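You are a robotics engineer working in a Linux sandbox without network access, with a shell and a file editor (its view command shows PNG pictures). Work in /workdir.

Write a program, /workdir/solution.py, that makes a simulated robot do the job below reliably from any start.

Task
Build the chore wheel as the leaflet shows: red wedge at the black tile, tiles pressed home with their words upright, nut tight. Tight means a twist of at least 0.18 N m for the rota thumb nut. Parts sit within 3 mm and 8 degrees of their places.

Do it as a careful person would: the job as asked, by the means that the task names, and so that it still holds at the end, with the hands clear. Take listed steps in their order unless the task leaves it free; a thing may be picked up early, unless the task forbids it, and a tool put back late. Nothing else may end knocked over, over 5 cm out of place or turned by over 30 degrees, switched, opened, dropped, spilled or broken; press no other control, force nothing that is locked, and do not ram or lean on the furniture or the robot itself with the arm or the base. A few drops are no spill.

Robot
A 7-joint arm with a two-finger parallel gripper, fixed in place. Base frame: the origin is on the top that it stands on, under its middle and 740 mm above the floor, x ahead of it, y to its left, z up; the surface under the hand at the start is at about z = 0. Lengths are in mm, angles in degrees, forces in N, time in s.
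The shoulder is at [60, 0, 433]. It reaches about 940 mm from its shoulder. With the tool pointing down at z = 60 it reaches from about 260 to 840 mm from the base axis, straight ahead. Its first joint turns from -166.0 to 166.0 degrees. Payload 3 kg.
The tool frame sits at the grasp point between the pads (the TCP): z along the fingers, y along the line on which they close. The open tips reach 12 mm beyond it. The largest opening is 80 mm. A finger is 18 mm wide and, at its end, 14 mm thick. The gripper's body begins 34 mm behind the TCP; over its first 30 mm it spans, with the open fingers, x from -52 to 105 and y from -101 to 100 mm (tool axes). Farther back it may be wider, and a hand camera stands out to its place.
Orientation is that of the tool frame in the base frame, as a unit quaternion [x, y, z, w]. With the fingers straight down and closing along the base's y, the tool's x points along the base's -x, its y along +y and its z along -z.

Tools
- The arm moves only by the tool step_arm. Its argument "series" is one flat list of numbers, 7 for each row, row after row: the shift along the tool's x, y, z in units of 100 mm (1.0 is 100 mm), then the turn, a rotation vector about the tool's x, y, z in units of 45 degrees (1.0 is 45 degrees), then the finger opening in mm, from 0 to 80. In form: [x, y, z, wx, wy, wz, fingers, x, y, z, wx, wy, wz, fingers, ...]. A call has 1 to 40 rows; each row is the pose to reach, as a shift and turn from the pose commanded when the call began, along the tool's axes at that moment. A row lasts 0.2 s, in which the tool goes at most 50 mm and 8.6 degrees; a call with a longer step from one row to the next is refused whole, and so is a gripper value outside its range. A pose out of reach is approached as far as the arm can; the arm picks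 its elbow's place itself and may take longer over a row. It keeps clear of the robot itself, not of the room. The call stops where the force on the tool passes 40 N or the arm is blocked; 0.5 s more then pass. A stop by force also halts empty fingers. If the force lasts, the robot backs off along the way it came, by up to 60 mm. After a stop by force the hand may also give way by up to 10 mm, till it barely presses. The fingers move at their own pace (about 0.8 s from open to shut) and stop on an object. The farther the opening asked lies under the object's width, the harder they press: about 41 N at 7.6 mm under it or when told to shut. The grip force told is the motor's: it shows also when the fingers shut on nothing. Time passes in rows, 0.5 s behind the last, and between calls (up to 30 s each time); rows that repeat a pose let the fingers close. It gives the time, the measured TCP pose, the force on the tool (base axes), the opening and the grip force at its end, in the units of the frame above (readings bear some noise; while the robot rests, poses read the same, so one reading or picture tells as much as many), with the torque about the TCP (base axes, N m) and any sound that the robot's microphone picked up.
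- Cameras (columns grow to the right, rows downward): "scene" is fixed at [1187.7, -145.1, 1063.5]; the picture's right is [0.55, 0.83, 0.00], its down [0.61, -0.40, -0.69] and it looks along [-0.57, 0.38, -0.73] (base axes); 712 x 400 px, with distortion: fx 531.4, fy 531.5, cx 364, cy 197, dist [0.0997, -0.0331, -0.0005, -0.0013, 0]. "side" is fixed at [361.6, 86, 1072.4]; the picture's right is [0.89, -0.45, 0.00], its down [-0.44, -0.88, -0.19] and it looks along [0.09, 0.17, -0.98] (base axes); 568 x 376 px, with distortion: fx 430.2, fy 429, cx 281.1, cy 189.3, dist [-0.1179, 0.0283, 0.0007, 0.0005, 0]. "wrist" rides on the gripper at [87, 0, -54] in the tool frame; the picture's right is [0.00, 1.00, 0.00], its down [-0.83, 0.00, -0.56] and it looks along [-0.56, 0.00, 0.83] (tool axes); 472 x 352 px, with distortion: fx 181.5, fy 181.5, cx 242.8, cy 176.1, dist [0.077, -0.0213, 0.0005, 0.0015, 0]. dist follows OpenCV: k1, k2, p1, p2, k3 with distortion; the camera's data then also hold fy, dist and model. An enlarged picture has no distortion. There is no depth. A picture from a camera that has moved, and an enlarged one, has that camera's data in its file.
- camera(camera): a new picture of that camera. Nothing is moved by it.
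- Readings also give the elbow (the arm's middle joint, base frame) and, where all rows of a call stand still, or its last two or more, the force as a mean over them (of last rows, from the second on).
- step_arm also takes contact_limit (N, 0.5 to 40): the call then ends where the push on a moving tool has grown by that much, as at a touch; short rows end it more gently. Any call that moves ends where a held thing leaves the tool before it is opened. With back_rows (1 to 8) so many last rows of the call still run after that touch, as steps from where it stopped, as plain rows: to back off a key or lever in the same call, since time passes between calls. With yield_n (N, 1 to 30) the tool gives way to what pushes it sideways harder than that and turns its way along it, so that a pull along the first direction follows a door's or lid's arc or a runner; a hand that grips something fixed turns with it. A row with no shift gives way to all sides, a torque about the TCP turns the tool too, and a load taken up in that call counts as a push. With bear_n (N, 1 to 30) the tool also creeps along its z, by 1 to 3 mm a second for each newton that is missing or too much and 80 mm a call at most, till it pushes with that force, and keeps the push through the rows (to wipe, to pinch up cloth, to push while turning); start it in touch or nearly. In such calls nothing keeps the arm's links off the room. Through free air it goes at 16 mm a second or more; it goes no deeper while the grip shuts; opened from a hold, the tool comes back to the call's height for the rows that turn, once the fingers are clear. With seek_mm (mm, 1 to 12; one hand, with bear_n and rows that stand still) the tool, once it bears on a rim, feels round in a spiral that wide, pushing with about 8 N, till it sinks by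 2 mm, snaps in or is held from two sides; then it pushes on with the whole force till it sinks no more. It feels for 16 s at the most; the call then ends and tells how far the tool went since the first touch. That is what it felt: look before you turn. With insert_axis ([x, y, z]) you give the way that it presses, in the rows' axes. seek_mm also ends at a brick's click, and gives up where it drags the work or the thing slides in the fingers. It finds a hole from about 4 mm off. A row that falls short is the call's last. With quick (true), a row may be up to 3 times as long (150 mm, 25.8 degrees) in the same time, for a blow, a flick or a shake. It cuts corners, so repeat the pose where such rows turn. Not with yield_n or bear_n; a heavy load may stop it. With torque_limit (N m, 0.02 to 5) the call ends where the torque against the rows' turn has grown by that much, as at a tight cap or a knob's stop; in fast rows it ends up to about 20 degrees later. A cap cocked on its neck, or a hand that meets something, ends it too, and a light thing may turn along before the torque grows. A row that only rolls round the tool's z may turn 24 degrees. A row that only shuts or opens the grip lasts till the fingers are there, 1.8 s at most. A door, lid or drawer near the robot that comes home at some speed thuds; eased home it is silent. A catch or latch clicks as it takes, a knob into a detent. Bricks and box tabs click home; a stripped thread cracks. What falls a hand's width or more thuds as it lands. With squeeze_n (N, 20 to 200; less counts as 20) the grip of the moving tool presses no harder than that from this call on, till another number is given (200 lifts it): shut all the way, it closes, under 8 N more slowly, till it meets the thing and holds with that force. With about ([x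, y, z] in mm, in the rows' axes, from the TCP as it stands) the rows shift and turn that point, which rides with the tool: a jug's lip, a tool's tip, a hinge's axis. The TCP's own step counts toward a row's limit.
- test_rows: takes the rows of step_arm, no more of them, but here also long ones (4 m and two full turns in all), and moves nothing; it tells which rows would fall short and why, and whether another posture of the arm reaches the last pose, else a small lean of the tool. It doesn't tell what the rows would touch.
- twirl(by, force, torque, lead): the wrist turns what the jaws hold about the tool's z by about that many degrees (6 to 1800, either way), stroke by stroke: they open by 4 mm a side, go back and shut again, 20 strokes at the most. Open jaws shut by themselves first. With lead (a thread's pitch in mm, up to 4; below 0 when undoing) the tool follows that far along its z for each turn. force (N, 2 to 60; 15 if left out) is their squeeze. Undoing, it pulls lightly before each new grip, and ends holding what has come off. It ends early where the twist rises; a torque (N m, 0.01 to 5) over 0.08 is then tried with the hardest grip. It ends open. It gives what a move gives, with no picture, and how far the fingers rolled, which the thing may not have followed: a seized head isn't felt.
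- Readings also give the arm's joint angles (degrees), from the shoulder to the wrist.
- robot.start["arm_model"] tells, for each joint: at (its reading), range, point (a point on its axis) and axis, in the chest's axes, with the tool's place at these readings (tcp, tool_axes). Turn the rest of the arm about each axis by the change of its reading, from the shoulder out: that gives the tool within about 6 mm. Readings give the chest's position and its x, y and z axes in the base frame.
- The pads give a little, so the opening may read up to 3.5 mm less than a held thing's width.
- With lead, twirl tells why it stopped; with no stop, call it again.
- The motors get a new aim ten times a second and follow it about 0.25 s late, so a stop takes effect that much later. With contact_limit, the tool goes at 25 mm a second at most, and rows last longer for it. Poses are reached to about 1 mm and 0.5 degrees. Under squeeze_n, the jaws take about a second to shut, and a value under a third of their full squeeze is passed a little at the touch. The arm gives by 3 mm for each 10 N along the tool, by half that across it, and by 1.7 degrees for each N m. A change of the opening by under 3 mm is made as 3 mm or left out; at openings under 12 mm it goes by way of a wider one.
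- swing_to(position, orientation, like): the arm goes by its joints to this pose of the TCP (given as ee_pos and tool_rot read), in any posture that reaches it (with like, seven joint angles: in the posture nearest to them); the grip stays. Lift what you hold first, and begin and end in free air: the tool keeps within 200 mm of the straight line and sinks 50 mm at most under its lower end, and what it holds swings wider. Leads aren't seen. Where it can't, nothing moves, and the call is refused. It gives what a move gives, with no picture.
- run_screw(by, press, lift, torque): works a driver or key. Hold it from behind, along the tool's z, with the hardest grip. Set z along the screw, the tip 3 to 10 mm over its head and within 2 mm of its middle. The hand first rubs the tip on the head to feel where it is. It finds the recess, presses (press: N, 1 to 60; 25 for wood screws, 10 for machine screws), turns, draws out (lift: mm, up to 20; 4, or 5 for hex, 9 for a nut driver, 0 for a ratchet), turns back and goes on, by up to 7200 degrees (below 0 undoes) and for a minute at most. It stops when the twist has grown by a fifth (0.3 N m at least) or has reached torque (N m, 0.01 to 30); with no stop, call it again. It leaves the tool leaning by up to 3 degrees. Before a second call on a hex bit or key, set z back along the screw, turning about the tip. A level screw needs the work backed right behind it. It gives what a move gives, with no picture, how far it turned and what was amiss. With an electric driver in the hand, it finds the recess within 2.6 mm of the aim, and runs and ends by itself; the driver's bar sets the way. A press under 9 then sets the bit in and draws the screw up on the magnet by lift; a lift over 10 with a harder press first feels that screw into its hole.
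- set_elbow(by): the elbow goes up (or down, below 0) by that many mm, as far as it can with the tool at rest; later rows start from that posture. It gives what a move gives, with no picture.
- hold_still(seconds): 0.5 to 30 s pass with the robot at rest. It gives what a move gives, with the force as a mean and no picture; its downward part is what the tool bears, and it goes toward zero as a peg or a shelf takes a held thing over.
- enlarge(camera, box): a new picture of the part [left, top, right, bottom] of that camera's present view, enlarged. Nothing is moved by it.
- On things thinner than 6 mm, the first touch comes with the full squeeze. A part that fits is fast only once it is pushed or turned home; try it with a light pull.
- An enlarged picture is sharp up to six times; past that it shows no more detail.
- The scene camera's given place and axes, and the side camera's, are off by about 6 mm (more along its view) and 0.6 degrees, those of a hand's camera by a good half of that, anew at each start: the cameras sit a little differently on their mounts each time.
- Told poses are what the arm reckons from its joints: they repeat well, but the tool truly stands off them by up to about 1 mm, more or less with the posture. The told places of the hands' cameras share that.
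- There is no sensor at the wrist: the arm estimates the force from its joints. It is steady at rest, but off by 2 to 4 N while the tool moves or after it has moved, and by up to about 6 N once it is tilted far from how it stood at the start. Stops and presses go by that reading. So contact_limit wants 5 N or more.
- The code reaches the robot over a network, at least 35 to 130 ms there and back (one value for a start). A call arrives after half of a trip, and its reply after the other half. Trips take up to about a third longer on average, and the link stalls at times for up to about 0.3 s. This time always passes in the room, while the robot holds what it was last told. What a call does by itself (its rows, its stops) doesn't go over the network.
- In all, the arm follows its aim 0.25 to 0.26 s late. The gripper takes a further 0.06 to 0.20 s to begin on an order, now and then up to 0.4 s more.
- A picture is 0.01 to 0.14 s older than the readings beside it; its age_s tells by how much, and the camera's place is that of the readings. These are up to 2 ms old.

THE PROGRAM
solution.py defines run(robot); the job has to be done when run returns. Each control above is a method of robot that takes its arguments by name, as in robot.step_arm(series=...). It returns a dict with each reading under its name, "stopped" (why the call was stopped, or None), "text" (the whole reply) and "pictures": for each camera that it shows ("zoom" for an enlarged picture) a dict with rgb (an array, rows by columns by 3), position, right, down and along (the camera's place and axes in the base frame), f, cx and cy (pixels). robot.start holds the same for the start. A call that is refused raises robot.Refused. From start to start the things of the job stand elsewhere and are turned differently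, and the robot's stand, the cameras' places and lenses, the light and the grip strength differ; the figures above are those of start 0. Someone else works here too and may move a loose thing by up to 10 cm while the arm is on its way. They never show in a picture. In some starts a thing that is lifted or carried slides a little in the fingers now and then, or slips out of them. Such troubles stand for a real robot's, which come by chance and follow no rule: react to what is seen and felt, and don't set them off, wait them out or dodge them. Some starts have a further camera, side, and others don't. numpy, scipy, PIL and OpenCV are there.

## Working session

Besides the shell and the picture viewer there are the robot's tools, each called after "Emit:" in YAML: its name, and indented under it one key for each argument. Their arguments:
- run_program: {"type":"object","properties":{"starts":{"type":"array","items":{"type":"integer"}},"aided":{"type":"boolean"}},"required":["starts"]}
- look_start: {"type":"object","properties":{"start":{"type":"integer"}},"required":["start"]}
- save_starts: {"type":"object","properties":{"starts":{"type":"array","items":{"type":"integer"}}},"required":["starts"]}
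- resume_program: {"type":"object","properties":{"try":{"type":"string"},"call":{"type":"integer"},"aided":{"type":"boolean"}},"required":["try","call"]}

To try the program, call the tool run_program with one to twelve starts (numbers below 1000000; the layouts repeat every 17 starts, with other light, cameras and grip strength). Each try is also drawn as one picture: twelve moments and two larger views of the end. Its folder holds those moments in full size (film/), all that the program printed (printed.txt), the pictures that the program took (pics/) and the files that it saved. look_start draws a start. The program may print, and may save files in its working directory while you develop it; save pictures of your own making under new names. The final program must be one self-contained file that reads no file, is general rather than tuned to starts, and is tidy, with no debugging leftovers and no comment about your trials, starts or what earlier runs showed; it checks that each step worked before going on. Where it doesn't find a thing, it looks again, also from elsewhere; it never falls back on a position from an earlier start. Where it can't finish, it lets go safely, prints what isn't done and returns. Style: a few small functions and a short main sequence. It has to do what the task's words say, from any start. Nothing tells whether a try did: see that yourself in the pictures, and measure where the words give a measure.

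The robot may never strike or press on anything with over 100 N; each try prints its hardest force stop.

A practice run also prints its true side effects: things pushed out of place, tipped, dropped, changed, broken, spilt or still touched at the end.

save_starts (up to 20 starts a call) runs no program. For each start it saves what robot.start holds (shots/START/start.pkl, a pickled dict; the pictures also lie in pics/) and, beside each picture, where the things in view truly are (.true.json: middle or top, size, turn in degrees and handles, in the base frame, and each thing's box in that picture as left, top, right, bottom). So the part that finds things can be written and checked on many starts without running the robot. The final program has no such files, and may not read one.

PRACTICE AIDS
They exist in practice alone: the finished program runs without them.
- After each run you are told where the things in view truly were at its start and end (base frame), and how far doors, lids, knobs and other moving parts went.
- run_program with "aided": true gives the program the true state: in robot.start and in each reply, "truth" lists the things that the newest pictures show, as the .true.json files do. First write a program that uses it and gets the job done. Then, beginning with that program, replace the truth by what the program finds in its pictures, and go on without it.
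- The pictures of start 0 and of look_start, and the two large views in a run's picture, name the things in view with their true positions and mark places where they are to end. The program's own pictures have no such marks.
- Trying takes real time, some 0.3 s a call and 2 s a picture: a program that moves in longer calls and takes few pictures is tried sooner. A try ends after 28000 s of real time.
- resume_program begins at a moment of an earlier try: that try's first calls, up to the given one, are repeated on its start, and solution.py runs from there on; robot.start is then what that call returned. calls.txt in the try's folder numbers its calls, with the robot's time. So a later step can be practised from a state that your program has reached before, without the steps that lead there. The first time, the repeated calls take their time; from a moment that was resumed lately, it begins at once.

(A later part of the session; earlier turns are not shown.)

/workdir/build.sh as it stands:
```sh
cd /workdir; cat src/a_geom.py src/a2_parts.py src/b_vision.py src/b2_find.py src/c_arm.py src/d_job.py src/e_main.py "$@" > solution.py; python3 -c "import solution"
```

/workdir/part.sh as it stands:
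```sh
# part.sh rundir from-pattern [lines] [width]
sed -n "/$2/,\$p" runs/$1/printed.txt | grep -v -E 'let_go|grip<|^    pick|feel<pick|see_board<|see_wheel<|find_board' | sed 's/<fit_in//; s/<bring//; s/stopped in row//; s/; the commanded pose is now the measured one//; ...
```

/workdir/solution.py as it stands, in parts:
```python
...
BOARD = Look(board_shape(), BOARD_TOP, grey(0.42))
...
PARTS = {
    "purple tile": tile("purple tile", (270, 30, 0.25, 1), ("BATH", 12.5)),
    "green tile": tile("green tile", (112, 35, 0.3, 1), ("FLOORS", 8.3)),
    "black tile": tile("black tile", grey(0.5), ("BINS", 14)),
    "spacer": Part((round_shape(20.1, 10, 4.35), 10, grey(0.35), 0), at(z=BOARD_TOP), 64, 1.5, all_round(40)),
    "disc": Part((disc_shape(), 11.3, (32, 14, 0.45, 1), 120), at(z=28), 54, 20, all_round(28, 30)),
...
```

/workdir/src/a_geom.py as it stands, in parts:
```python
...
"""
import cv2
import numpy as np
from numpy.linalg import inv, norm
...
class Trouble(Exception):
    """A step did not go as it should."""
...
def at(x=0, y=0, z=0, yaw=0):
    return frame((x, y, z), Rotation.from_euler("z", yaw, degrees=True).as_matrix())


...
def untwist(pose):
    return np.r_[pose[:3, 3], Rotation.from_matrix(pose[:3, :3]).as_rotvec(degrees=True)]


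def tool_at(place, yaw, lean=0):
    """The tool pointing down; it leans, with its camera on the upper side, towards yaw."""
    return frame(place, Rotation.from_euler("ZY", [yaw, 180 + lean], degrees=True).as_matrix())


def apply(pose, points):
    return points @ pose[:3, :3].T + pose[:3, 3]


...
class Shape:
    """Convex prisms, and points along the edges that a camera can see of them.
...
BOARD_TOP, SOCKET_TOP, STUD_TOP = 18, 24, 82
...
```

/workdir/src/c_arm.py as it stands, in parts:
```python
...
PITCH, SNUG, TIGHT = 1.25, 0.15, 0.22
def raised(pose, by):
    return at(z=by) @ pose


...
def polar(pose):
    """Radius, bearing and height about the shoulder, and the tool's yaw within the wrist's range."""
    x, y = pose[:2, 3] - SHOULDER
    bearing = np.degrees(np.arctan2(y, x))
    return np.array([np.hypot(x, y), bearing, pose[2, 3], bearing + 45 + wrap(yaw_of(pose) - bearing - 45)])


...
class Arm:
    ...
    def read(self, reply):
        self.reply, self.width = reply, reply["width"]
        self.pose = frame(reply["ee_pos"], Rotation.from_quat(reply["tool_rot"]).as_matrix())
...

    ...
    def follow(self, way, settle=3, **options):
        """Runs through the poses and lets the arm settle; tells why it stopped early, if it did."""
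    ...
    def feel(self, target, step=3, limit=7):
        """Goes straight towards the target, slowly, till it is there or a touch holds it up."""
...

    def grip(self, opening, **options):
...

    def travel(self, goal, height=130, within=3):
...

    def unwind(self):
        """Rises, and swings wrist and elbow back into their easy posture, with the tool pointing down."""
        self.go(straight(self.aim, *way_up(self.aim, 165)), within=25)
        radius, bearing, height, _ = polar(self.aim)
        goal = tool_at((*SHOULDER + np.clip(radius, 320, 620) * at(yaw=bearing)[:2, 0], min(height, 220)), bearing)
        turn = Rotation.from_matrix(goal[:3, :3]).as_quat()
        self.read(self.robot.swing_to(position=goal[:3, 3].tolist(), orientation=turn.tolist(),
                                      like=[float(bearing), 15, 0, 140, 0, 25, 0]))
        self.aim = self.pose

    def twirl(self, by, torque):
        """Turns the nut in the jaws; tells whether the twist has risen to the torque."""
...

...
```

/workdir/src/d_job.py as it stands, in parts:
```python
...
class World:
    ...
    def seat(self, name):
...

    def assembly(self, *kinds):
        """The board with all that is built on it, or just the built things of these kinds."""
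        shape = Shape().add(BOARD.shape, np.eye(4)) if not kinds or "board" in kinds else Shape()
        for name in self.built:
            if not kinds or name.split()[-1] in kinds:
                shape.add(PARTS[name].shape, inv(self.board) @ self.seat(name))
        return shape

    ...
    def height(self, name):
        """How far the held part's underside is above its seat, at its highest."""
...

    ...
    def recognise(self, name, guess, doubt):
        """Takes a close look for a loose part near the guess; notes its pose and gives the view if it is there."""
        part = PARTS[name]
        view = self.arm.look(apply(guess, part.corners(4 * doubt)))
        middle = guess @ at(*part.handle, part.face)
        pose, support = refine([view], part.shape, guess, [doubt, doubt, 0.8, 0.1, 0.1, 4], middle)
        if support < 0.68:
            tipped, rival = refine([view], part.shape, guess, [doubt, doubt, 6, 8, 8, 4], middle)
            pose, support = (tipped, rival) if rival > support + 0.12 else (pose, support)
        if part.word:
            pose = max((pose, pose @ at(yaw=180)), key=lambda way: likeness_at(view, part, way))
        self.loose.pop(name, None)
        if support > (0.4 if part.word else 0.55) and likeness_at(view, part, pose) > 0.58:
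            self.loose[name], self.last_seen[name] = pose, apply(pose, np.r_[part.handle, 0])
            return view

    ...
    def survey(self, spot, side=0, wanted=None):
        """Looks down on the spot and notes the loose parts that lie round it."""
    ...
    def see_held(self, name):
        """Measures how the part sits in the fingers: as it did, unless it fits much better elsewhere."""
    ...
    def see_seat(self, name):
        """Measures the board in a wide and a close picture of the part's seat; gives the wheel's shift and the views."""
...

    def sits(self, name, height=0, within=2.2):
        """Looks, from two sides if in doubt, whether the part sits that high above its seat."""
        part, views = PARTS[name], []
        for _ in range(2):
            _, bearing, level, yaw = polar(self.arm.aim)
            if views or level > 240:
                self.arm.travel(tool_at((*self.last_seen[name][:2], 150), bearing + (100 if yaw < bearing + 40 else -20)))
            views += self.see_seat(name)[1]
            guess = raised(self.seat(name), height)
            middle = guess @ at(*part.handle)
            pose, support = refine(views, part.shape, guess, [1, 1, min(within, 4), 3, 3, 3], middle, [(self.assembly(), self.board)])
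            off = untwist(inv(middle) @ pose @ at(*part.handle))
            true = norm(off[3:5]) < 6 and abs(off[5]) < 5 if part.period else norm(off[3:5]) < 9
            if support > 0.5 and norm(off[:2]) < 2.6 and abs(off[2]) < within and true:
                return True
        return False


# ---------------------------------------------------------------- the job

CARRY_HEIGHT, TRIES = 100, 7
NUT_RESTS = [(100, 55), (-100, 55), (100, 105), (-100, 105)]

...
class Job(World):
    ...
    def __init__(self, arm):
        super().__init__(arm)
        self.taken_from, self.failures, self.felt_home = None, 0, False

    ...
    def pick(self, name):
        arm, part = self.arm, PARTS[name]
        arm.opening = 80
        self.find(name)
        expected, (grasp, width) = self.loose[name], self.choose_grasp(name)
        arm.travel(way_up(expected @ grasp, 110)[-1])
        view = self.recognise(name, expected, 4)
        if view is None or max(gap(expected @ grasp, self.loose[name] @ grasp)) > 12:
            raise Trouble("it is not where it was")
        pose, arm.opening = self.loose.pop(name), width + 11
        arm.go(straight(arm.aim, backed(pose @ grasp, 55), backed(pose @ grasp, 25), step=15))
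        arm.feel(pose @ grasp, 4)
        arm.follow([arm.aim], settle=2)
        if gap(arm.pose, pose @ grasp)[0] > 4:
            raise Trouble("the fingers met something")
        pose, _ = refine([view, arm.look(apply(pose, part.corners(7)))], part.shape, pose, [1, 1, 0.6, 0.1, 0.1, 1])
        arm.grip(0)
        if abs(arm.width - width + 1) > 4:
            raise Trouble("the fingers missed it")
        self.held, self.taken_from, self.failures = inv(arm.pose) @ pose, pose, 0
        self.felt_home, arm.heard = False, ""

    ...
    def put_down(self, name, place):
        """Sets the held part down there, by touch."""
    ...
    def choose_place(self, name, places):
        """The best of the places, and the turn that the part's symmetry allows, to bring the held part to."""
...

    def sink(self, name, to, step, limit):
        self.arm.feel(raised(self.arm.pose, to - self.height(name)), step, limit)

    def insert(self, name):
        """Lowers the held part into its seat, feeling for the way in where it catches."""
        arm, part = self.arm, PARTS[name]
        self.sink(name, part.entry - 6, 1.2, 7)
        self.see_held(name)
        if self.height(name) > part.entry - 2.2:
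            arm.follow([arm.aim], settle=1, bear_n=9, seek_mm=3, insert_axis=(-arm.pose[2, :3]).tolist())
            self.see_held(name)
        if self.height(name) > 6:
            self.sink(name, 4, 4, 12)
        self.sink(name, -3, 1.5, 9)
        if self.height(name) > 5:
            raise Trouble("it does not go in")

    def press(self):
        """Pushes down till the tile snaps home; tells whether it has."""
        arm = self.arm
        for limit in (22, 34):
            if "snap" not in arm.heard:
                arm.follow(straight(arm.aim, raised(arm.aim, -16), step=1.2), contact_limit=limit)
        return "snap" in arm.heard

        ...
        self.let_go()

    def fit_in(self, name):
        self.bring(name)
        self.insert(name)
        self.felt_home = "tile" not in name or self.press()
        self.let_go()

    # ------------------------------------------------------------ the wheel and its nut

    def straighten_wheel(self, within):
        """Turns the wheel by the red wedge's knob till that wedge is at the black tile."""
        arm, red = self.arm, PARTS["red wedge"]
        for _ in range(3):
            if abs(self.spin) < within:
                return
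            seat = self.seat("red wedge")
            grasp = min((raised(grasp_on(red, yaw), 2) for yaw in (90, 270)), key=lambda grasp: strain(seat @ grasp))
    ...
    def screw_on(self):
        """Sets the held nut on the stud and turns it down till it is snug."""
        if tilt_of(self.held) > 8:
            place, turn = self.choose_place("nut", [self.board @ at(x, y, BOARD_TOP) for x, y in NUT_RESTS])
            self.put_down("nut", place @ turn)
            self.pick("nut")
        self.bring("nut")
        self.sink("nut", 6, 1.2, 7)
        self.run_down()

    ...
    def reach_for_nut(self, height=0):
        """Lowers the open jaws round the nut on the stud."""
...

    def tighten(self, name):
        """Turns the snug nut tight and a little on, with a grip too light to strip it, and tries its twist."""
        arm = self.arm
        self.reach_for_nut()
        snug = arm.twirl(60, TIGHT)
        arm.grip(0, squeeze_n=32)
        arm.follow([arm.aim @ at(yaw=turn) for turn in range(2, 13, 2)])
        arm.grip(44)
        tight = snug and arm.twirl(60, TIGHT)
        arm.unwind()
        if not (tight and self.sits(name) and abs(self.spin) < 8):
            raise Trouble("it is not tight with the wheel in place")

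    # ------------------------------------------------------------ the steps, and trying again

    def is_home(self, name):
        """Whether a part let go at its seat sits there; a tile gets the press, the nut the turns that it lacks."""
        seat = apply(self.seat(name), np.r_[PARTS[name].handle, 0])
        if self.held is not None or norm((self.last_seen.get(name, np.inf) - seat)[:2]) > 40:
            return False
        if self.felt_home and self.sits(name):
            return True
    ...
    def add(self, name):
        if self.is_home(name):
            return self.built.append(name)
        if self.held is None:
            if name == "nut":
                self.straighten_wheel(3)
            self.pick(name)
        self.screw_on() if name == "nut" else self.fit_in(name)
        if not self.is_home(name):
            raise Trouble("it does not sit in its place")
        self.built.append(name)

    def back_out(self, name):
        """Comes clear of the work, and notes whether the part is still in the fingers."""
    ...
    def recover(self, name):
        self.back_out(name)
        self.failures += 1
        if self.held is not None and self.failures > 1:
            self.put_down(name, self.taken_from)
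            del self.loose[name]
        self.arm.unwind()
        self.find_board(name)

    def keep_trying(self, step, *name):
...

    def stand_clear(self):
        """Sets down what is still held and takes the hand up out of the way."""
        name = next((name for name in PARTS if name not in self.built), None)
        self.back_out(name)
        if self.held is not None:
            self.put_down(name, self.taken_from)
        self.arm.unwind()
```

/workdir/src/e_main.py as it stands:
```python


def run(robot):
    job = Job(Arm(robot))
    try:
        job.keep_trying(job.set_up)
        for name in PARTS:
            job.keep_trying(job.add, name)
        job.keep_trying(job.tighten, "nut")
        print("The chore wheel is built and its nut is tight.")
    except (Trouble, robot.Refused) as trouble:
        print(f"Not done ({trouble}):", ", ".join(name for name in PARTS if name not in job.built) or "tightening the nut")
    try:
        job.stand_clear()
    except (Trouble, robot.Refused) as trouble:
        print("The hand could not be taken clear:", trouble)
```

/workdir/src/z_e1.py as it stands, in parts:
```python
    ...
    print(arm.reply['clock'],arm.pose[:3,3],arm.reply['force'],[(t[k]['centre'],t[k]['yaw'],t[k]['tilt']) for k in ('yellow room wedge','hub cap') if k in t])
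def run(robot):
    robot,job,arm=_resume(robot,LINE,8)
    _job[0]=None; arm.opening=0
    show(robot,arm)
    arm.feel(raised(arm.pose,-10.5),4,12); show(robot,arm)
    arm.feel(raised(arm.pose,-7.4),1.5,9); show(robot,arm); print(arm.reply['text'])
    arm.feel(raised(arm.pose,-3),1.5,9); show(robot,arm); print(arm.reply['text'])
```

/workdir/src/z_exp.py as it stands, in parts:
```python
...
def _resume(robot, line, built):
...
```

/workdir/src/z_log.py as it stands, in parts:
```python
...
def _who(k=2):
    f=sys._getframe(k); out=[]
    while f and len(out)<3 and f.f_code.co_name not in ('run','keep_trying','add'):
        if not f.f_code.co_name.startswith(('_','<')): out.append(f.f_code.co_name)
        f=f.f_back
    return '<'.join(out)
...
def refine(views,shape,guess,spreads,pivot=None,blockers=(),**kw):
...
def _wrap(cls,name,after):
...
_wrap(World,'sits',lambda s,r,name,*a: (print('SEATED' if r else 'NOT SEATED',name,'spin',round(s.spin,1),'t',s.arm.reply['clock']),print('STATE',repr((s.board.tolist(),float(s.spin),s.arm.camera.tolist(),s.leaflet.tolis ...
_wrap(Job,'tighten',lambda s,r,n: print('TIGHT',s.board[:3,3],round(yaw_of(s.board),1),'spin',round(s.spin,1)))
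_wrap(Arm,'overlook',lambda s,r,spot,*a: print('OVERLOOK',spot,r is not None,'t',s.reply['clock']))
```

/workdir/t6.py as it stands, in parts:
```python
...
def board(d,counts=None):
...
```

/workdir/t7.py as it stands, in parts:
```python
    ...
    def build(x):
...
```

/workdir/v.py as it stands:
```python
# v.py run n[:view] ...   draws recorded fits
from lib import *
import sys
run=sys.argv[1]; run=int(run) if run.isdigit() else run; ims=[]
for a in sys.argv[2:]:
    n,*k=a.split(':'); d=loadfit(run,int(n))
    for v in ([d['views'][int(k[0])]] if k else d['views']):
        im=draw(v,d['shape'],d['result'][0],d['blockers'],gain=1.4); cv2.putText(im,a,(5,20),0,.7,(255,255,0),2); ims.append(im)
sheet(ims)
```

```bash
cd /workdir && python3 - <<'E'
import re,glob
for d in ['020_start34','020_start46','029_start36','029_start38','029_start49','029_start50']:
    L=open(f'runs/{d}/printed.txt').read().split('\n'); name=None; out=[]; seq=[]
    for l in L:
        if l.startswith('GRASP'):
            if seq: out.append((name,seq))
            name=l.split(' yaw')[0][6:]; seq=[]
        m=re.match(r'\s+(feel<sink|insert)\S* \[([^\]]*)\]',l)
        if m:
            v=[float(x) for x in m.group(2).split()]
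            seq.append(('S' if m.group(1)=='insert' else '')+f'{v[2]:.1f}'+('t' if 'touch' in l else ''))
    print(d,' | '.join(f"{n[:3]}{n[-2:]} {' '.join(s)}" for n,s in out))
E
```

```text
020_start34 purle 4.9t 1.7t 1.7t 1.9t | grele 1.7t 1.8t 0.4t 0.4t | blale 1.8t 1.6 1.6t | spaer 58.4 4.0 -0.4 | dissc 47.8 3.9 -0.4 | bluge 5.4t 0.4 0.2t | yelge 0.4 -0.3t | yelge 4.8t 4.7t 4.8t S3.5t 3.7t 3.5t 3.5t S-0.1t -0.3t | redge 0.8 0.2 | capap 14.5 4.8 1.9t 1.9t
020_start46 purle 1.0 0.1t 0.1 | grele 1.8t 1.7t 1.9t | blale 1.4t 1.3 0.3t 0.3t | spaer 57.3 49.1t 49.0t -0.5t -0.5t | dissc 48.6 38.7t 4.4 -0.6 | bluge 0.7 0.4 | yelge 5.0t 4.8t S-0.8t -0.6t | redge 0.2 -0.3t | capap 15.1 4.9 0.4t 0.4t
029_start36 purle 1.5t 1.5t 1.7t | grele 1.7t 1.8t 1.8t | blale 1.8t 1.8t 1.9t | spaer 57.9 49.5t 49.1t -0.0t -0.1t | dissc 48.0 3.4 0.2t 0.2t | bluge 0.3 0.3t | yelge 0.2 -0.3t | redge 0.6 0.4t | capap 14.5 4.4 -2.3
029_start38 purle 2.0t 2.0t 2.0t | grele 1.4 0.7t 0.7t | blale 2.0t 1.8 2.2t | spaer 58.2 4.1 -0.1t -0.2t | dissc 52.6t 48.2 38.6t 38.5t 38.5t | dissc 48.2 38.8t 38.3t -0.7 | bluge 0.5 0.0t | yelge 0.2 -0.4 | redge 0.8 0.2t | capap 15.2 5.4 1.9t 1.9t
029_start49 purle 4.8t 1.8t 1.6t 1.7t | grele 4.9t 4.9t S0.6t 0.8t | blale 5.7t 1.9t 2.1 0.9t 0.9t | spaer 58.2 49.1t 49.0t 48.8t 58.1 3.8 -0.1t -0.1t | dissc 48.1 3.5 -0.2t -0.2 | bluge 0.8t 0.8 -0.1t | yelge 0.1 -0.3 | redge 0.6 0.1t | capap 14.8 6.9 2.0t 1.9t
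029_start50 purle 1.7t 1.7t 1.8t | grele 5.3t 5.2t S0.5t 0.7t | blale 1.4t 1.2 1.1 | spaer 58.2 3.5 0.0t 0.0t | dissc 47.4 39.2t 39.0t 39.0t | dissc 48.0 39.1 4.0 -0.1t -0.1t | bluge 5.2t 0.5 -0.0t | yelge 0.4 -0.2 | redge 0.7t 0.5 -0.1 | capap 15.3 5.5 1.7t 1.7t
```

```bash
cd /workdir && for s in 36 38 49 50; do echo == $s; sed -n '/twirl<run_down/,$p' runs/029_start$s/printed.txt | grep -E 'twirl<|^BOARD' | sed -E 's/.*twirl<([a-z_]+).*fingers rolled: ([0-9]+).0 \| strokes: ([0-9]+)(.*)/\2\/\3\4/; s/ \| stopped: the twist.*/R/; s/BOARD \[ *([-0-9.]+) +([-0-9.]+) .*\] (-?[0-9]+\.[0-9]).* spin (-?[0-9]+\.[0-9]).*/[\1 \2 yaw \3 spin \4]/' | tr '\n' ' '; echo; grep -E '^BOARD' runs/029_start$s/printed.txt | head -1; done
```

```text
== 36
1050/7 900/6 312/4R 21/2R 60/1 [381.87 272.41 yaw -4.2 spin 0.5] 1/2R 60/3 [382.2 272.38 yaw -4.2 spin 0.5] 1/2R 16/2R [381.97 272.19 yaw -4.1 spin 0.4] 1/2R 18/2R [382.08 272.53 yaw -4.2 spin 0.3] 57/4R 18/2R [381.59 272.2 yaw -4.1 spin 0.3] 60/3 [381.96 272.27 yaw -4.4 spin 0.5] 9/2R 17/2R 
BOARD [384.8  271.56   0.  ] -3.7389051604841104 spin 0
== 38
1050/7 672/6R 23/2R 16/2R [390.36 289.07 yaw -0.7 spin 2.0] 48/2R 17/2R [390.21 288.5 yaw -0.6 spin 2.0] 1/2R 2/2R [390.16 288.39 yaw -0.8 spin 2.0] 0/2R 1/2R [390.02 288.86 yaw -0.7 spin 1.9] 60/1 [390.14 288.59 yaw -0.7 spin 2.0] 60/1 [390.51 288.83 yaw -0.8 spin 2.0] 60/1 
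BOARD [389.25 288.58   0.  ] -0.9437723596459724 spin 0
== 49
1050/7 900/6 209/4R 11/2R 2/2R [191.83 -400.85 yaw -83.0 spin -1.7] 2/2R 17/2R [191.78 -400.08 yaw -83.0 spin -1.7] 11/2R 17/2R [191.36 -400.52 yaw -83.1 spin -1.7] 1/2R 12/2R [190.89 -400.31 yaw -83.2 spin -1.7] 60/2 [190.71 -400.11 yaw -83.1 spin -1.7] 60/2 [191.13 -399.76 yaw -83.2 spin -1.7] 60/2 
BOARD [ 241.43 -387.35    0.  ] -85.53099798452885 spin 0
== 50
1060/7 800/7R 23/2R 17/2R [291.82 -247.05 yaw -90.2 spin 0.5] 23/2R 17/2R [292.04 -246.59 yaw -90.3 spin 0.6] 2/2R 12/2R [291.25 -246.94 yaw -90.3 spin 0.6] 22/2R 2/2R [292.98 -246.12 yaw -90.5 spin 0.6] 23/2R 48/2R [292.65 -246.42 yaw -90.7 spin 0.6] 22/2R 2/2R [291.99 -246.25 yaw -90.5 spin 0.6] 22/2R 16/2R 
BOARD [ 298.46 -248.31    0.  ] -90.44117216861576 spin 0
```

```bash
cd /workdir && grep -n -B3 'SEEN nut' runs/029_start36/printed.txt | cut -c1-120 | head -24; python3 v.py 029_start36 122 123 124:1 125 130 135:1
```

```text
15-SEEN cap (array([ 37.87, 238.67,   2.93]), np.float64(-0.5), np.float64(0.0), np.float32(1.0))
16-  [9] recognise<survey<set_up [-1.28 -1.57  0.93 -0.02 -0.    0.08] 0.62
17-  [10] recognise<survey<set_up [ -1.15  -0.67   6.01 -12.07  -0.65   2.57] 0.8
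18:SEEN nut (array([106.52, 240.11,   9.37]), np.float64(2.5), np.float64(12.1), np.float32(1.0))
--
269-  [122] see_wheel<see_board<see_seat [-0.24 -0.93  1.    0.34 -0.26  0.91] 0.58
270-GRASP nut yaw 75 lean 33 30 [248.33  79.27  27.54  77.93] t 435.9
271-  [123] recognise<pick [-1.36 -0.66 -0.78  0.01 -0.01 -1.01] 0.82
272:SEEN nut (array([105.2 , 239.24,   8.74]), np.float64(1.5), np.float64(12.1), np.float32(1.0))
--
281-    grip<let_go [485.7 320.5 102.1] F [0.5, -1.2, 2.2] w 79.8 j [132, 59, 81, 0] t 465.7 
282-GRASP nut yaw 120 lean 0 30 [533.18  36.98  33.49  40.92] t 465.7
283-  [125] recognise<pick<screw_on [ 0.1   2.97 -0.83  0.   -0.01  1.93] 0.78
284:SEEN nut (array([488.89, 321.14,  16.66]), np.float64(-77.1), np.float64(0.1), np.float32(1.0))
```

View /tmp/m.jpg

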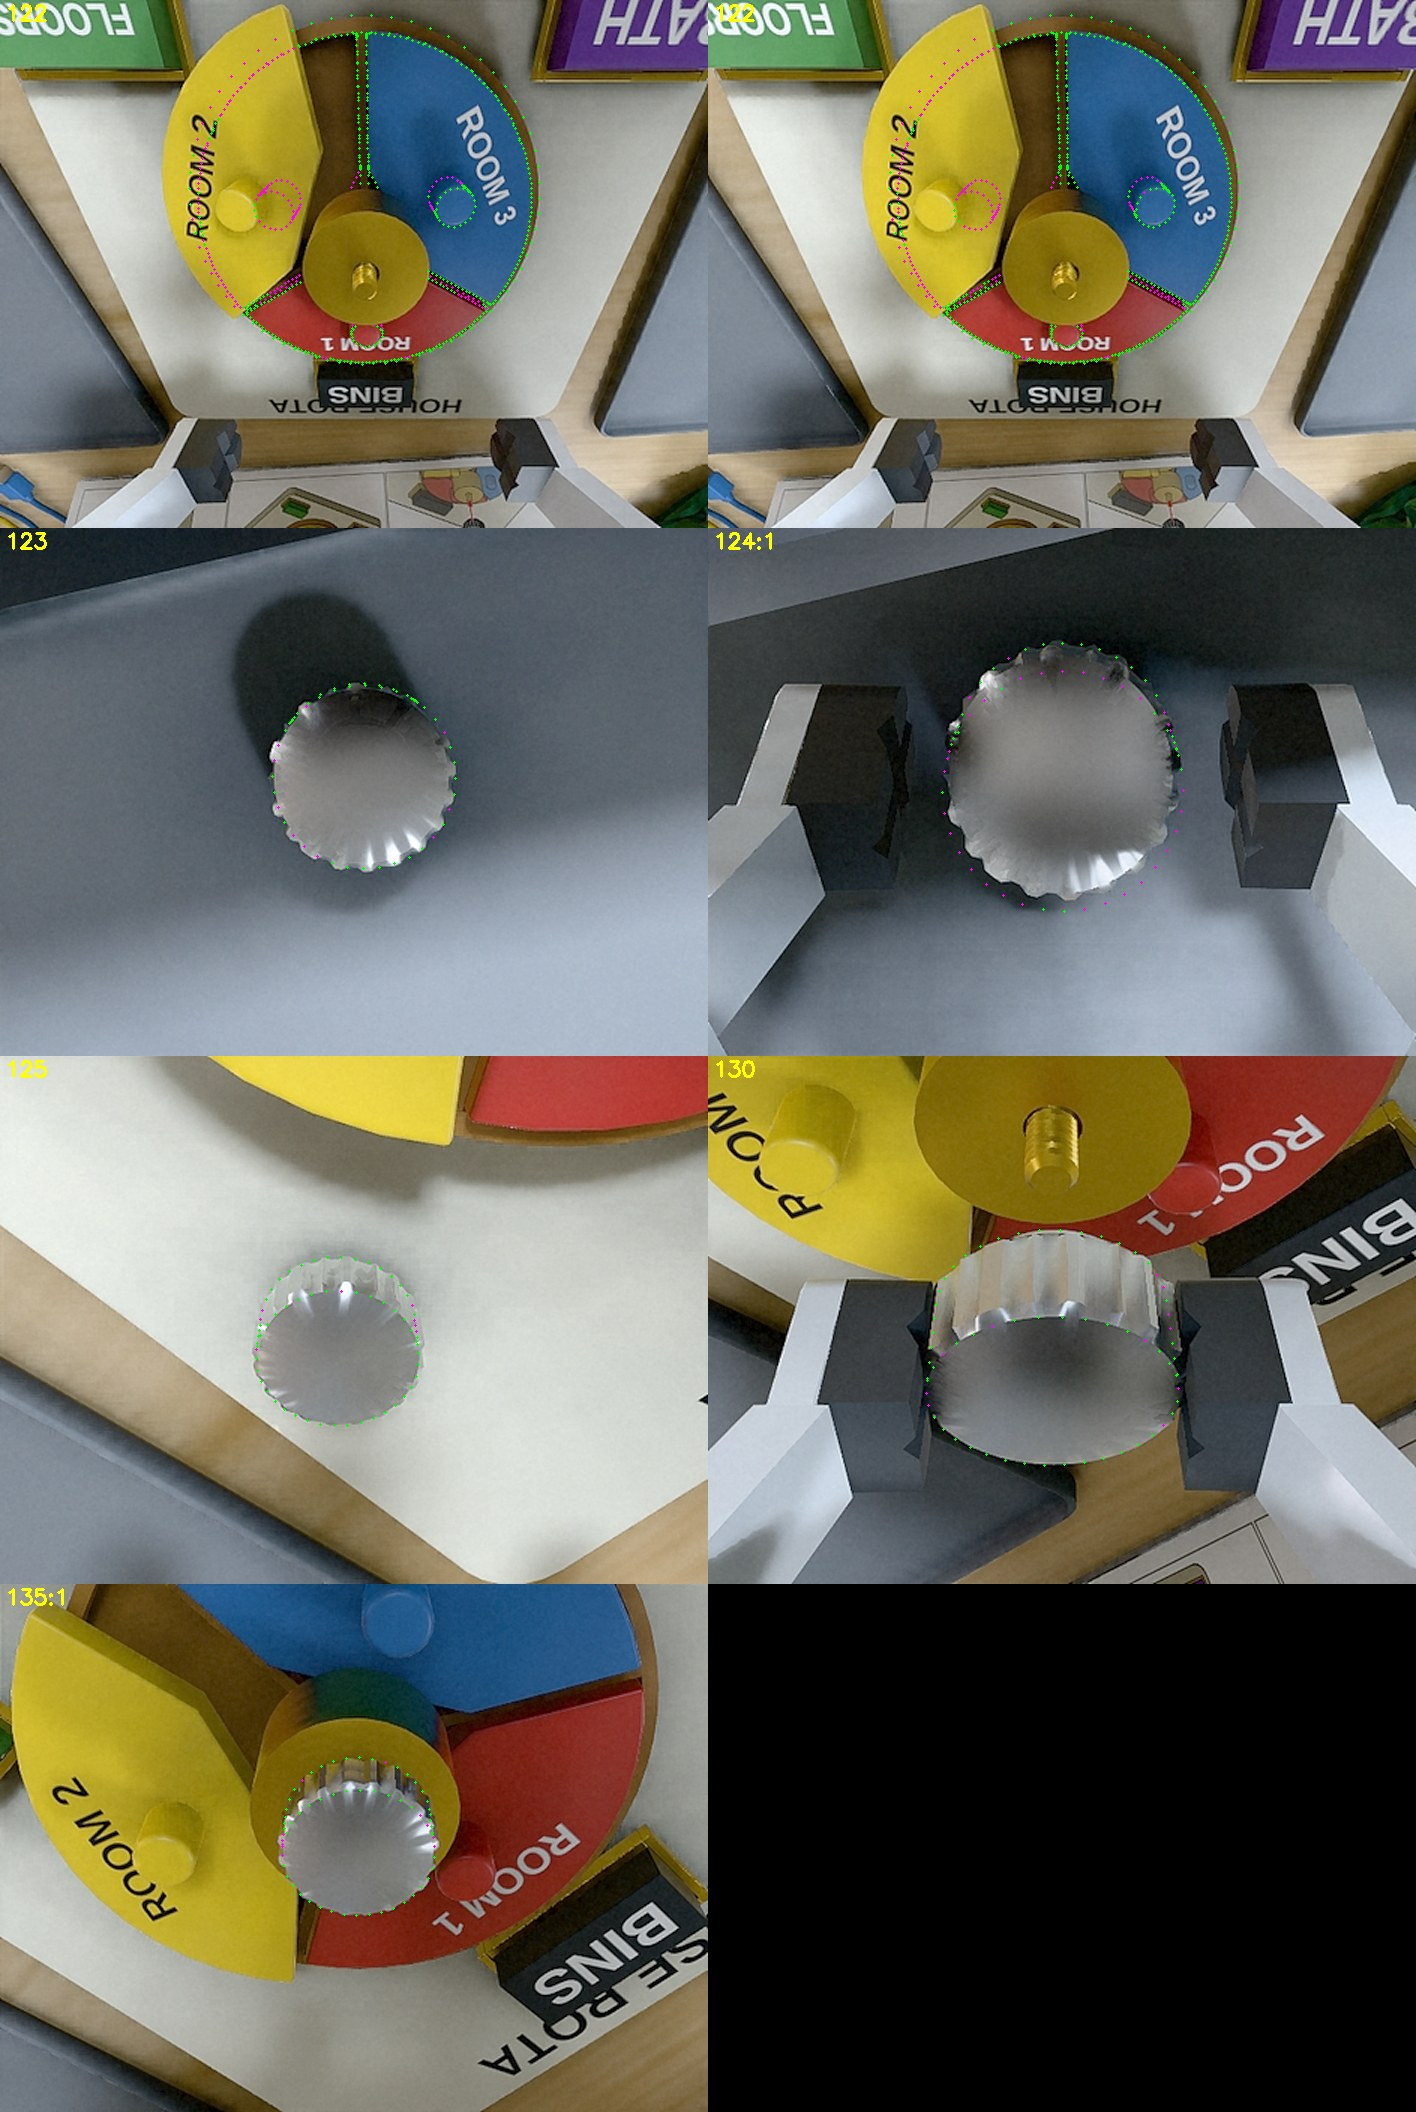

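```bash
cd /workdir && grep -v -E '^    ' runs/029_start49/printed.txt | sed 's/array//; s/np.float[0-9]*//g' | cut -c1-130 | head -16; grep -h CALIB runs/0[12][089]_start*/printed.txt | cut -c1-100 | awk '{print $(NF-2),$(NF-1),$NF}' | tr '\n' ';'
```

```text
  [1] board_spots<find_board<set_up [-6.85  6.41 -4.03 -0.3  -0.19 -1.35] 0.84
  [2] board_spots<find_board<set_up [ 3.53  6.33 -1.92  0.03  0.12  0.43] 0.3
  [3] board_spots<find_board<set_up [-1.99 -0.31 -4.25  0.1  -0.23  0.7 ] 0.31
  [4] board_spots<find_board<set_up [-3.33  6.17 -2.51 -0.2  -0.26 -1.28] 0.39
OVERLOOK [ 228.   -396.39   -0.  ] True t 11.4
  [5] find_board<set_up [-0.82  1.39  4.96  0.1   0.05  1.47] 0.82
BOARD [ 241.43 -387.35    0.  ] -85.53099798452885 spin 0
setting up - the board was not made out
OVERLOOK [ 241.43 -387.35    0.  ] True t 49.7
  [6] find_board<set_up [-0.56  1.74  4.21 -0.04 -0.13  1.27] 0.81
BOARD [ 192.46 -407.01    0.  ] -82.72769779105735 spin 0
CALIB [ 192.36 -405.03    0.09] -82.13472622012709 [ 84.73   1.06 -47.78]
OVERLOOK [ 165.32 -136.2    -0.  ] True t 86.9
  [7] recognise<survey<set_up [-0.41  0.18  1.24 -0.02 -0.02  0.18] 0.84
SEEN disc (([ 314.89, -105.07,    4.24]), (30.2), (0.0), (1.0))
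  [8] recognise<survey<set_up [ 0.49  0.24  0.75 -0.01 -0.   -0.47] 0.97
90.44 -0.31 -59.49];88.73 1.05 -55.45];89.22 0.41 -54.74];84.93 -1.17 -55.44];84.73 1.06 -47.78];93.79 -0.12 -58.49];
```

```bash
cd /workdir && cat > sub.py <<'E'
def sub(path, old, new):
    s=open('/workdir/src/'+path).read()
    assert s.count(old)==1, (s.count(old), old)
    open('/workdir/src/'+path,'w').write(s.replace(old,new))
E
cp -r src src_v2 && python3 - <<'E'
from sub import sub
D='d_job.py'
sub(D,'''    def assembly(self, *kinds):
        """The board with all that is built on it, or just the built things of these kinds."""
        shape = Shape().add(BOARD.shape, np.eye(4)) if not kinds or "board" in kinds else Shape()
        for name in self.built:
            if not kinds or name.split()[-1] in kinds:''','''    def missing(self):
        return [name for name in PARTS if name not in self.built]

    def assembly(self, *kinds, without=None):
        """The board with all that is built on it, or just the built things of these kinds."""
        shape = Shape().add(BOARD.shape, np.eye(4)) if not kinds or "board" in kinds else Shape()
        for name in self.built:
            if name != without and (not kinds or name.split()[-1] in kinds):''')
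sub(D,'''        if support < 0.68:
            tipped''','''        if support < (0.55 if name == "nut" else 0.68):
            tipped''')
old=open('src/d_job.py').read()
i=old.index('    def sits(self'); j=old.index('# ---------------------------------------------------------------- the job')
sub(D,old[i:j],'''    def shows_seated(self, name, views, height=0, within=2.2):
        """Whether the views show the part that high above its seat, and true to it."""
        part, guess = PARTS[name], raised(self.seat(name), height)
        middle, blockers = guess @ at(*part.handle), [(self.assembly(without=name), self.board)]
        pose, support = refine(views, part.shape, guess, [1, 1, min(within, 4), 3, 3, 3], middle, blockers)
        off = untwist(inv(middle) @ pose @ at(*part.handle))
        true = norm(off[3:5]) < 6 and abs(off[5]) < 5 if part.period else norm(off[3:5]) < 9
        return support > 0.5 and norm(off[:2]) < 2.6 and abs(off[2]) < within and true

    def sits(self, name, height=0, within=2.2):
        """Looks, from two sides if in doubt, whether the part sits that high above its seat."""
        views = []
        for _ in range(2):
            _, bearing, level, yaw = polar(self.arm.aim)
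            if views or level > 240:
                self.arm.travel(tool_at((*self.last_seen[name][:2], 150), bearing + (100 if yaw < bearing + 40 else -20)))
            views += self.see_seat(name)[1]
            if self.shows_seated(name, views, height, within):
                return True
        return False

    def wedges_sit(self):
        """Whether all wedges are still in their pockets; those that are not count as missing again."""
        _, views = self.see_seat("red wedge")
        strays = [name for name in self.built if "wedge" in name and not (self.shows_seated(name, views) or self.sits(name))]
        self.built = [name for name in self.built if name not in strays]
        return not strays


''')
sub(D,'NUT_RESTS = [','RESTS = [')
sub(D,'''    def sink(self, name, to, step, limit):
        self.arm.feel(raised(self.arm.pose, to - self.height(name)), step, limit)
''','''    def sink(self, name, to):
        self.arm.feel(raised(self.arm.pose, to - self.height(name)), 1.4, 8)
''')
old=open('src/d_job.py').read()
i=old.index('    def insert(self'); j=old.index('    def press(self')
sub(D,old[i:j],'''    def insert(self, name):
        """Lowers the held part into its seat, feeling for the way in wherever it catches."""
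        arm = self.arm
        for attempt in range(4):
            if attempt:
                arm.follow([arm.aim], settle=1, bear_n=9, seek_mm=3, insert_axis=(-arm.pose[2, :3]).tolist())
            self.sink(name, -3)
            self.see_held(name)
            if self.height(name) < (3.2 if "tile" in name else 1.1):
                return
        raise Trouble("it does not go in")

''')
sub(D,'''    # ------------------------------------------------------------ the wheel and its nut
''','''    def set_aside(self, name):
        """Sets the held part down on a free corner of the board."""
        place, turn = self.choose_place(name, [self.board @ at(x, y, BOARD_TOP) for x, y in RESTS])
        self.taken_from = place @ turn
        self.put_down(name, place @ turn)

    def take_off(self, name):
        """Lifts the part off the stud again."""
        if name in self.built:
            self.built.remove(name)
            self.survey(self.board[:3, 3], wanted=self.missing()[0])
        if self.held is None and self.sits(name):
            self.loose[name] = self.seat(name)
            self.pick(name)
        if self.held is not None:
            self.set_aside(name)

    # ------------------------------------------------------------ the wheel and its nut
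''')
sub(D,'''            place, turn = self.choose_place("nut", [self.board @ at(x, y, BOARD_TOP) for x, y in NUT_RESTS])
            self.put_down("nut", place @ turn)
''','''            self.set_aside("nut")
''')
sub(D,'self.sink("nut", 6, 1.2, 7)','self.sink("nut", 6)')
old=open('src/d_job.py').read()
i=old.index('    def tighten(self'); j=old.index('    # ------------------------------------------------------------ the steps, and')
sub(D,old[i:j],'''    def tighten(self, name):
        """Turns the snug nut till its twist is tight, and a little on with a grip too light to strip it."""
        arm = self.arm
        self.reach_for_nut()
        tight = any(arm.twirl(120, TIGHT) for _ in range(5))
        arm.grip(0, squeeze_n=32)
        arm.follow([arm.aim @ at(yaw=turn) for turn in range(2, 13, 2)])
        arm.grip(44)
        arm.unwind()
        if not (tight and self.sits(name) and abs(self.spin) < 8) or "crack" in arm.heard:
            raise Trouble("it is not tight with the wheel in place")

''')
sub(D,'''        if self.held is None:
            if name == "nut":
                self.straighten_wheel(3)
''','''        if self.held is None:
            if name in ("cap", "nut") and not self.wedges_sit():
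                return
            if name == "nut":
                self.straighten_wheel(3)
''')
sub(D,'''        if self.held is not None and self.failures > 1:''','''        if self.held is not None and (self.failures > 1 or name == "disc"):''')
sub(D,'''    def stand_clear(self):
        """Sets down what is still held and takes the hand up out of the way."""
        name = next((name for name in PARTS if name not in self.built), None)
        self.back_out(name)
        if self.held is not None:
            self.put_down(name, self.taken_from)
''','''    def build(self):
        """Adds the parts in their order; the cap comes off again for a wedge that has left its pocket."""
        for _ in range(len(PARTS) + 12):
            if "cap" in self.built and any("wedge" in name for name in self.missing()):
                self.keep_trying(self.take_off, "cap")
            self.keep_trying(self.add, self.missing()[0])
            if not self.missing():
                return
        raise Trouble("the wedges do not stay in place")

    def stand_clear(self):
        """Sets down what is still held and takes the hand up out of the way."""
        self.back_out(self.picked)
        if self.held is not None:
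            self.put_down(self.picked, self.taken_from)
''')
sub(D,'self.taken_from, self.failures, self.felt_home = None, 0, False','self.picked, self.taken_from, self.failures, self.felt_home = None, None, 0, False')
sub(D,'''        self.held, self.taken_from, self.failures = inv(arm.pose) @ pose, pose, 0
        self.felt_home, arm.heard = False, ""''','''        self.held, self.picked, self.taken_from = inv(arm.pose) @ pose, name, pose
        self.failures, self.felt_home, arm.heard = 0, False, ""''')
sub('e_main.py','''        for name in PARTS:
            job.keep_trying(job.add, name)
''','''        job.build()
''')
sub('e_main.py','''", ".join(name for name in PARTS if name not in job.built)''','''", ".join(job.missing())''')
sub('c_arm.py','''        self.read(self.robot.swing_to(position=goal[:3, 3].tolist(), orientation=turn.tolist(),
                                      like=[float(bearing), 15, 0, 140, 0, 25, 0]))
        self.aim = self.pose
''','''        with contextlib.suppress(self.robot.Refused):
            self.read(self.robot.swing_to(position=goal[:3, 3].tolist(), orientation=turn.tolist(),
                                          like=[float(bearing), 15, 0, 140, 0, 25, 0]))
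            self.aim = self.pose
''')
sub('a_geom.py','import cv2\n','import contextlib\n\nimport cv2\n')
sub('z_log.py',"_wrap(Job,'tighten'","_wrap(World,'wedges_sit',lambda s,r: print('WEDGES',r,s.missing()))\n_wrap(Job,'tighten'")
sub('z_log.py',"('run','keep_trying','add')","('run','keep_trying','add','build')")
line=open('runs/029_start36/state.txt').read().split('\n')[8][6:]
open('src/z_e1.py','w').write('''
LINE=%r
def run(robot):
    robot,job,arm=_resume(robot,LINE,9)
    for n in job.built: job.last_seen[n]=apply(job.seat(n),np.r_[PARTS[n].handle,0])
    arm.opening=80; job.loose.pop('nut',None)
    job.build(); job.keep_trying(job.tighten,'nut'); job.stand_clear()
'''%line)
print(line[-700:])
E
sh build.sh src/z_log.py src/z_exp.py src/z_e1.py; python3 -m pyflakes solution.py 2>/dev/null | head
```

```text
89.21894283033075], [0.9999956436536466, -0.001292490050854976, 0.003750368728349069, 0.41315219657994573], [-0.003789684041893725, -0.560859228044522, 0.8279334179824881, -54.74165230257642], [0.0, 0.0, 0.0, 1.0]], [[0.9978715692888652, 0.06520990112687855, 0.0, 384.80092434334557], [-0.06520990112687855, 0.9978715692888652, 0.0, 271.55975700961517], [0.0, 0.0, 0.9999999999999999, 0.0], [0.0, 0.0, 0.0, 1.0]], {'nut': [[0.9989360441028174, -0.04327471188620986, -0.015939858951050732, 106.5162776591747], [0.04565147451833146, 0.9768945237305967, 0.2087894450863659, 240.10814611621961], [0.006536257837325475, -0.20929498038972646, 0.9778307054481098, 9.369242666695612], [0.0, 0.0, 0.0, 1.0]]})
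```

```bash
cd /workdir && python3 - <<'E'
from sub import sub
sub('d_job.py','''            self.built.remove(name)
            self.survey(self.board[:3, 3], wanted=self.missing()[0])
''','''            self.survey(self.board[:3, 3], wanted=self.missing()[0])
            self.built.remove(name)
''')
E
sh build.sh src/z_log.py src/z_exp.py src/z_e1.py; python3 -c "import ast;ast.parse(open('/workdir/solution.py').read())"
```

```text
(no output)
```

Emit:
resume_program:
  try: "029_start36"
  call: 283

```text
start 36: the program ran to its end; ended at 910 s after 190 calls; force stops 0; side effects: none; picture: runs/033_start36/film.png
truly, at the start (base frame, mm): rota board middle [383.0, 291.0, 41.0], turned -4.0 degrees; nylon spacer middle [174.0, 244.0, 9.0], turned -177.0 degrees; rota disc middle [100.0, 368.0, 23.0], turned 3.0 degrees; hub cap middle [38.0, 238.0, 17.0], turned -177.0 degrees; red room wedge middle [632.0, 234.0, 17.0], turned 1.0 degrees; yellow room wedge middle [629.0, 395.0, 17.0], turned 1.0 degrees; blue room wedge middle [631.0, 314.0, 17.0], turned 1.0 degrees; rota thumb nut middle [106.0, 241.0, 12.0], turned -177.0 degrees; black bins tile middle [742.0, 230.0, 13.0], turned 91.0 degrees; green floors tile middle [739.0, 402.0, 13.0], turned 91.0 degrees; purple bath tile middle [741.0, 316.0, 13.0], turned 91.0 degrees
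truly, at the end (base frame, mm): rota board middle [385.0, 290.0, 41.0], turned -4.0 degrees; rota disc middle [384.0, 271.0, 47.0], turned -1.0 degrees; hub cap middle [383.0, 271.0, 58.0], turned 72.0 degrees; red room wedge middle [385.0, 311.0, 46.0], turned -1.0 degrees; yellow room wedge middle [418.0, 250.0, 46.0], turned -120.0 degrees; blue room wedge middle [349.0, 251.0, 46.0], turned 119.0 degrees; rota thumb nut middle [384.0, 270.0, 79.0], turned -64.0 degrees; black bins tile middle [390.0, 367.0, 27.0], turned -4.0 degrees; green floors tile middle [473.0, 194.0, 27.0], turned -4.0 degrees; purple bath tile middle [286.0, 207.0, 27.0], turned -4.0 degrees; chore wheel leaflet middle [446.0, 587.0, 133.0], turned 2.0 degrees; grey disc tray middle [102.0, 323.0, 6.0], turned 3.0 degrees; grey piece tray middle [671.0, 315.0, 6.0], turned 1.0 degrees; blue network plug middle [718.0, 496.0, 7.0], turned -157.0 degrees
14.62  -0.04   0.27 -75.26] F [1.8, 0.4, 0.3] w 29.3 j [-12, 38, 10, -33] t 691.7 
    feel<sink [  0.53  -0.87   9.62  -0.04   0.27 -75.26] F [0.5, -1.0, 0.8] w 29.3 j [-11, 39, 9, -34] t 693.6 stopped in row 7: touch
    feel<sink [  0.43  -0.97   9.62  -0.04   0.27 -75.26] F [0.1, -1.7, 1.4] w 29.3 j [-11, 39, 9, -34] t 694.9 stopped in row 3: touch
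    twirl<run_down<screw_on [384.3 271.4  94.3] F [-0.8, -0.7, -0.5] w 45.5 j [-18, 52, 11, 108] t 760.3 fingers rolled: 1050.0 | strokes: 7
    twirl<run_down<screw_on [383.6 270.8  90.5] F [0.1, -1.5, 0.8] w 45.5 j [-16, 52, 10, 108] t 824.7 fingers rolled: 900.0 | strokes: 6
    twirl<run_down<screw_on [384.3 270.7  88.8] F [0.1, -0.2, 0.0] w 45.8 j [1, -11, 3, -4] t 871.8 fingers rolled: 364.0 | strokes: 5 | stopped: the twist at the wrist rose to the torque asked for
    unwind<run_down<screw_on [384.3 270.9 164.9] F [0.6, -0.4, -0.5] w 45.8 j [-5, 5, 15, -4] t 875.2 
  [101] see_board<see_seat<sits [-0.84 -0.75 -0.04 -0.03  0.13 -0.04] 0.77
  [102] see_wheel<see_board<see_seat [-0.43  0.    0.44  0.27  0.06 -0.04] 0.72
  [103] shows_seated<sits<is_home [-0.28  0.29  0.19  4.64 -2.9  -0.68] 0.76
SEATED nut spin 2.9 t 875.2
  [104] see_board<see_seat<reach_for_nut [ 0.41  0.15  0.07 -0.04 -0.01 -0.02] 0.83
  [105] see_wheel<see_board<see_seat [-0.37 -0.19  0.52  0.39 -0.04  0.  ] 0.74
    feel<reach_for_nut [384.5 271.   87.3] F [1.1, -0.1, 1.3] w 42.9 j [-1, 6, 5, -8] t 882.5 
    twirl<tighten [385.2 271.1  87. ] F [-0.6, -1.1, 1.3] w 45.8 j [-3, 16, 5, 9] t 896.8 fingers rolled: 23.0 | strokes: 2 | stopped: the twist at the wrist rose to the torque asked for
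    grip<tighten [385.2 271.1  87. ] F [-0.6, -1.6, 1.2] w 28.7 j [-3, 16, 5, 9] t 898.1 
    tighten [384.8 270.9  87. ] F [-0.5, -2.9, 1.6] w 29.0 j [-4, 21, 5, 17] t 900.5 
    grip<tighten [384.8 270.9  87. ] F [-0.4, -2.0, 1.0] w 44.1 j [-4, 21, 5, 17] t 901.7 
    unwind<tighten [384.5 271.  164.7] F [-0.9, 0.0, -0.7] w 44.1 j [-8, 7, 15, -5] t 905.4 
  [106] see_board<see_seat<sits [-0.15 -0.02  0.28  0.    0.02  0.13] 0.81
  [107] see_wheel<see_board<see_seat [-0.48 -0.07  0.39  0.28  0.02  0.04] 0.72
  [108] shows_seated<sits<tighten [-0.66 -0.52  0.71  3.14 -3.03 -0.66] 0.78
SEATED nut spin 2.9 t 905.4
TIGHT [383.91 271.18   0.63] -3.8 spin 2.9
    back_out<stand_clear [384.5 271.2 164.7] F [-1.2, 0.0, -0.8] w 44.1 j [-8, 7, 15, -5] t 907.2 
    unwind<stand_clear [384.6 271.  174.8] F [-0.2, -1.8, 0.0] w 44.1 j [-9, 6, 17, -4] t 909.8
```

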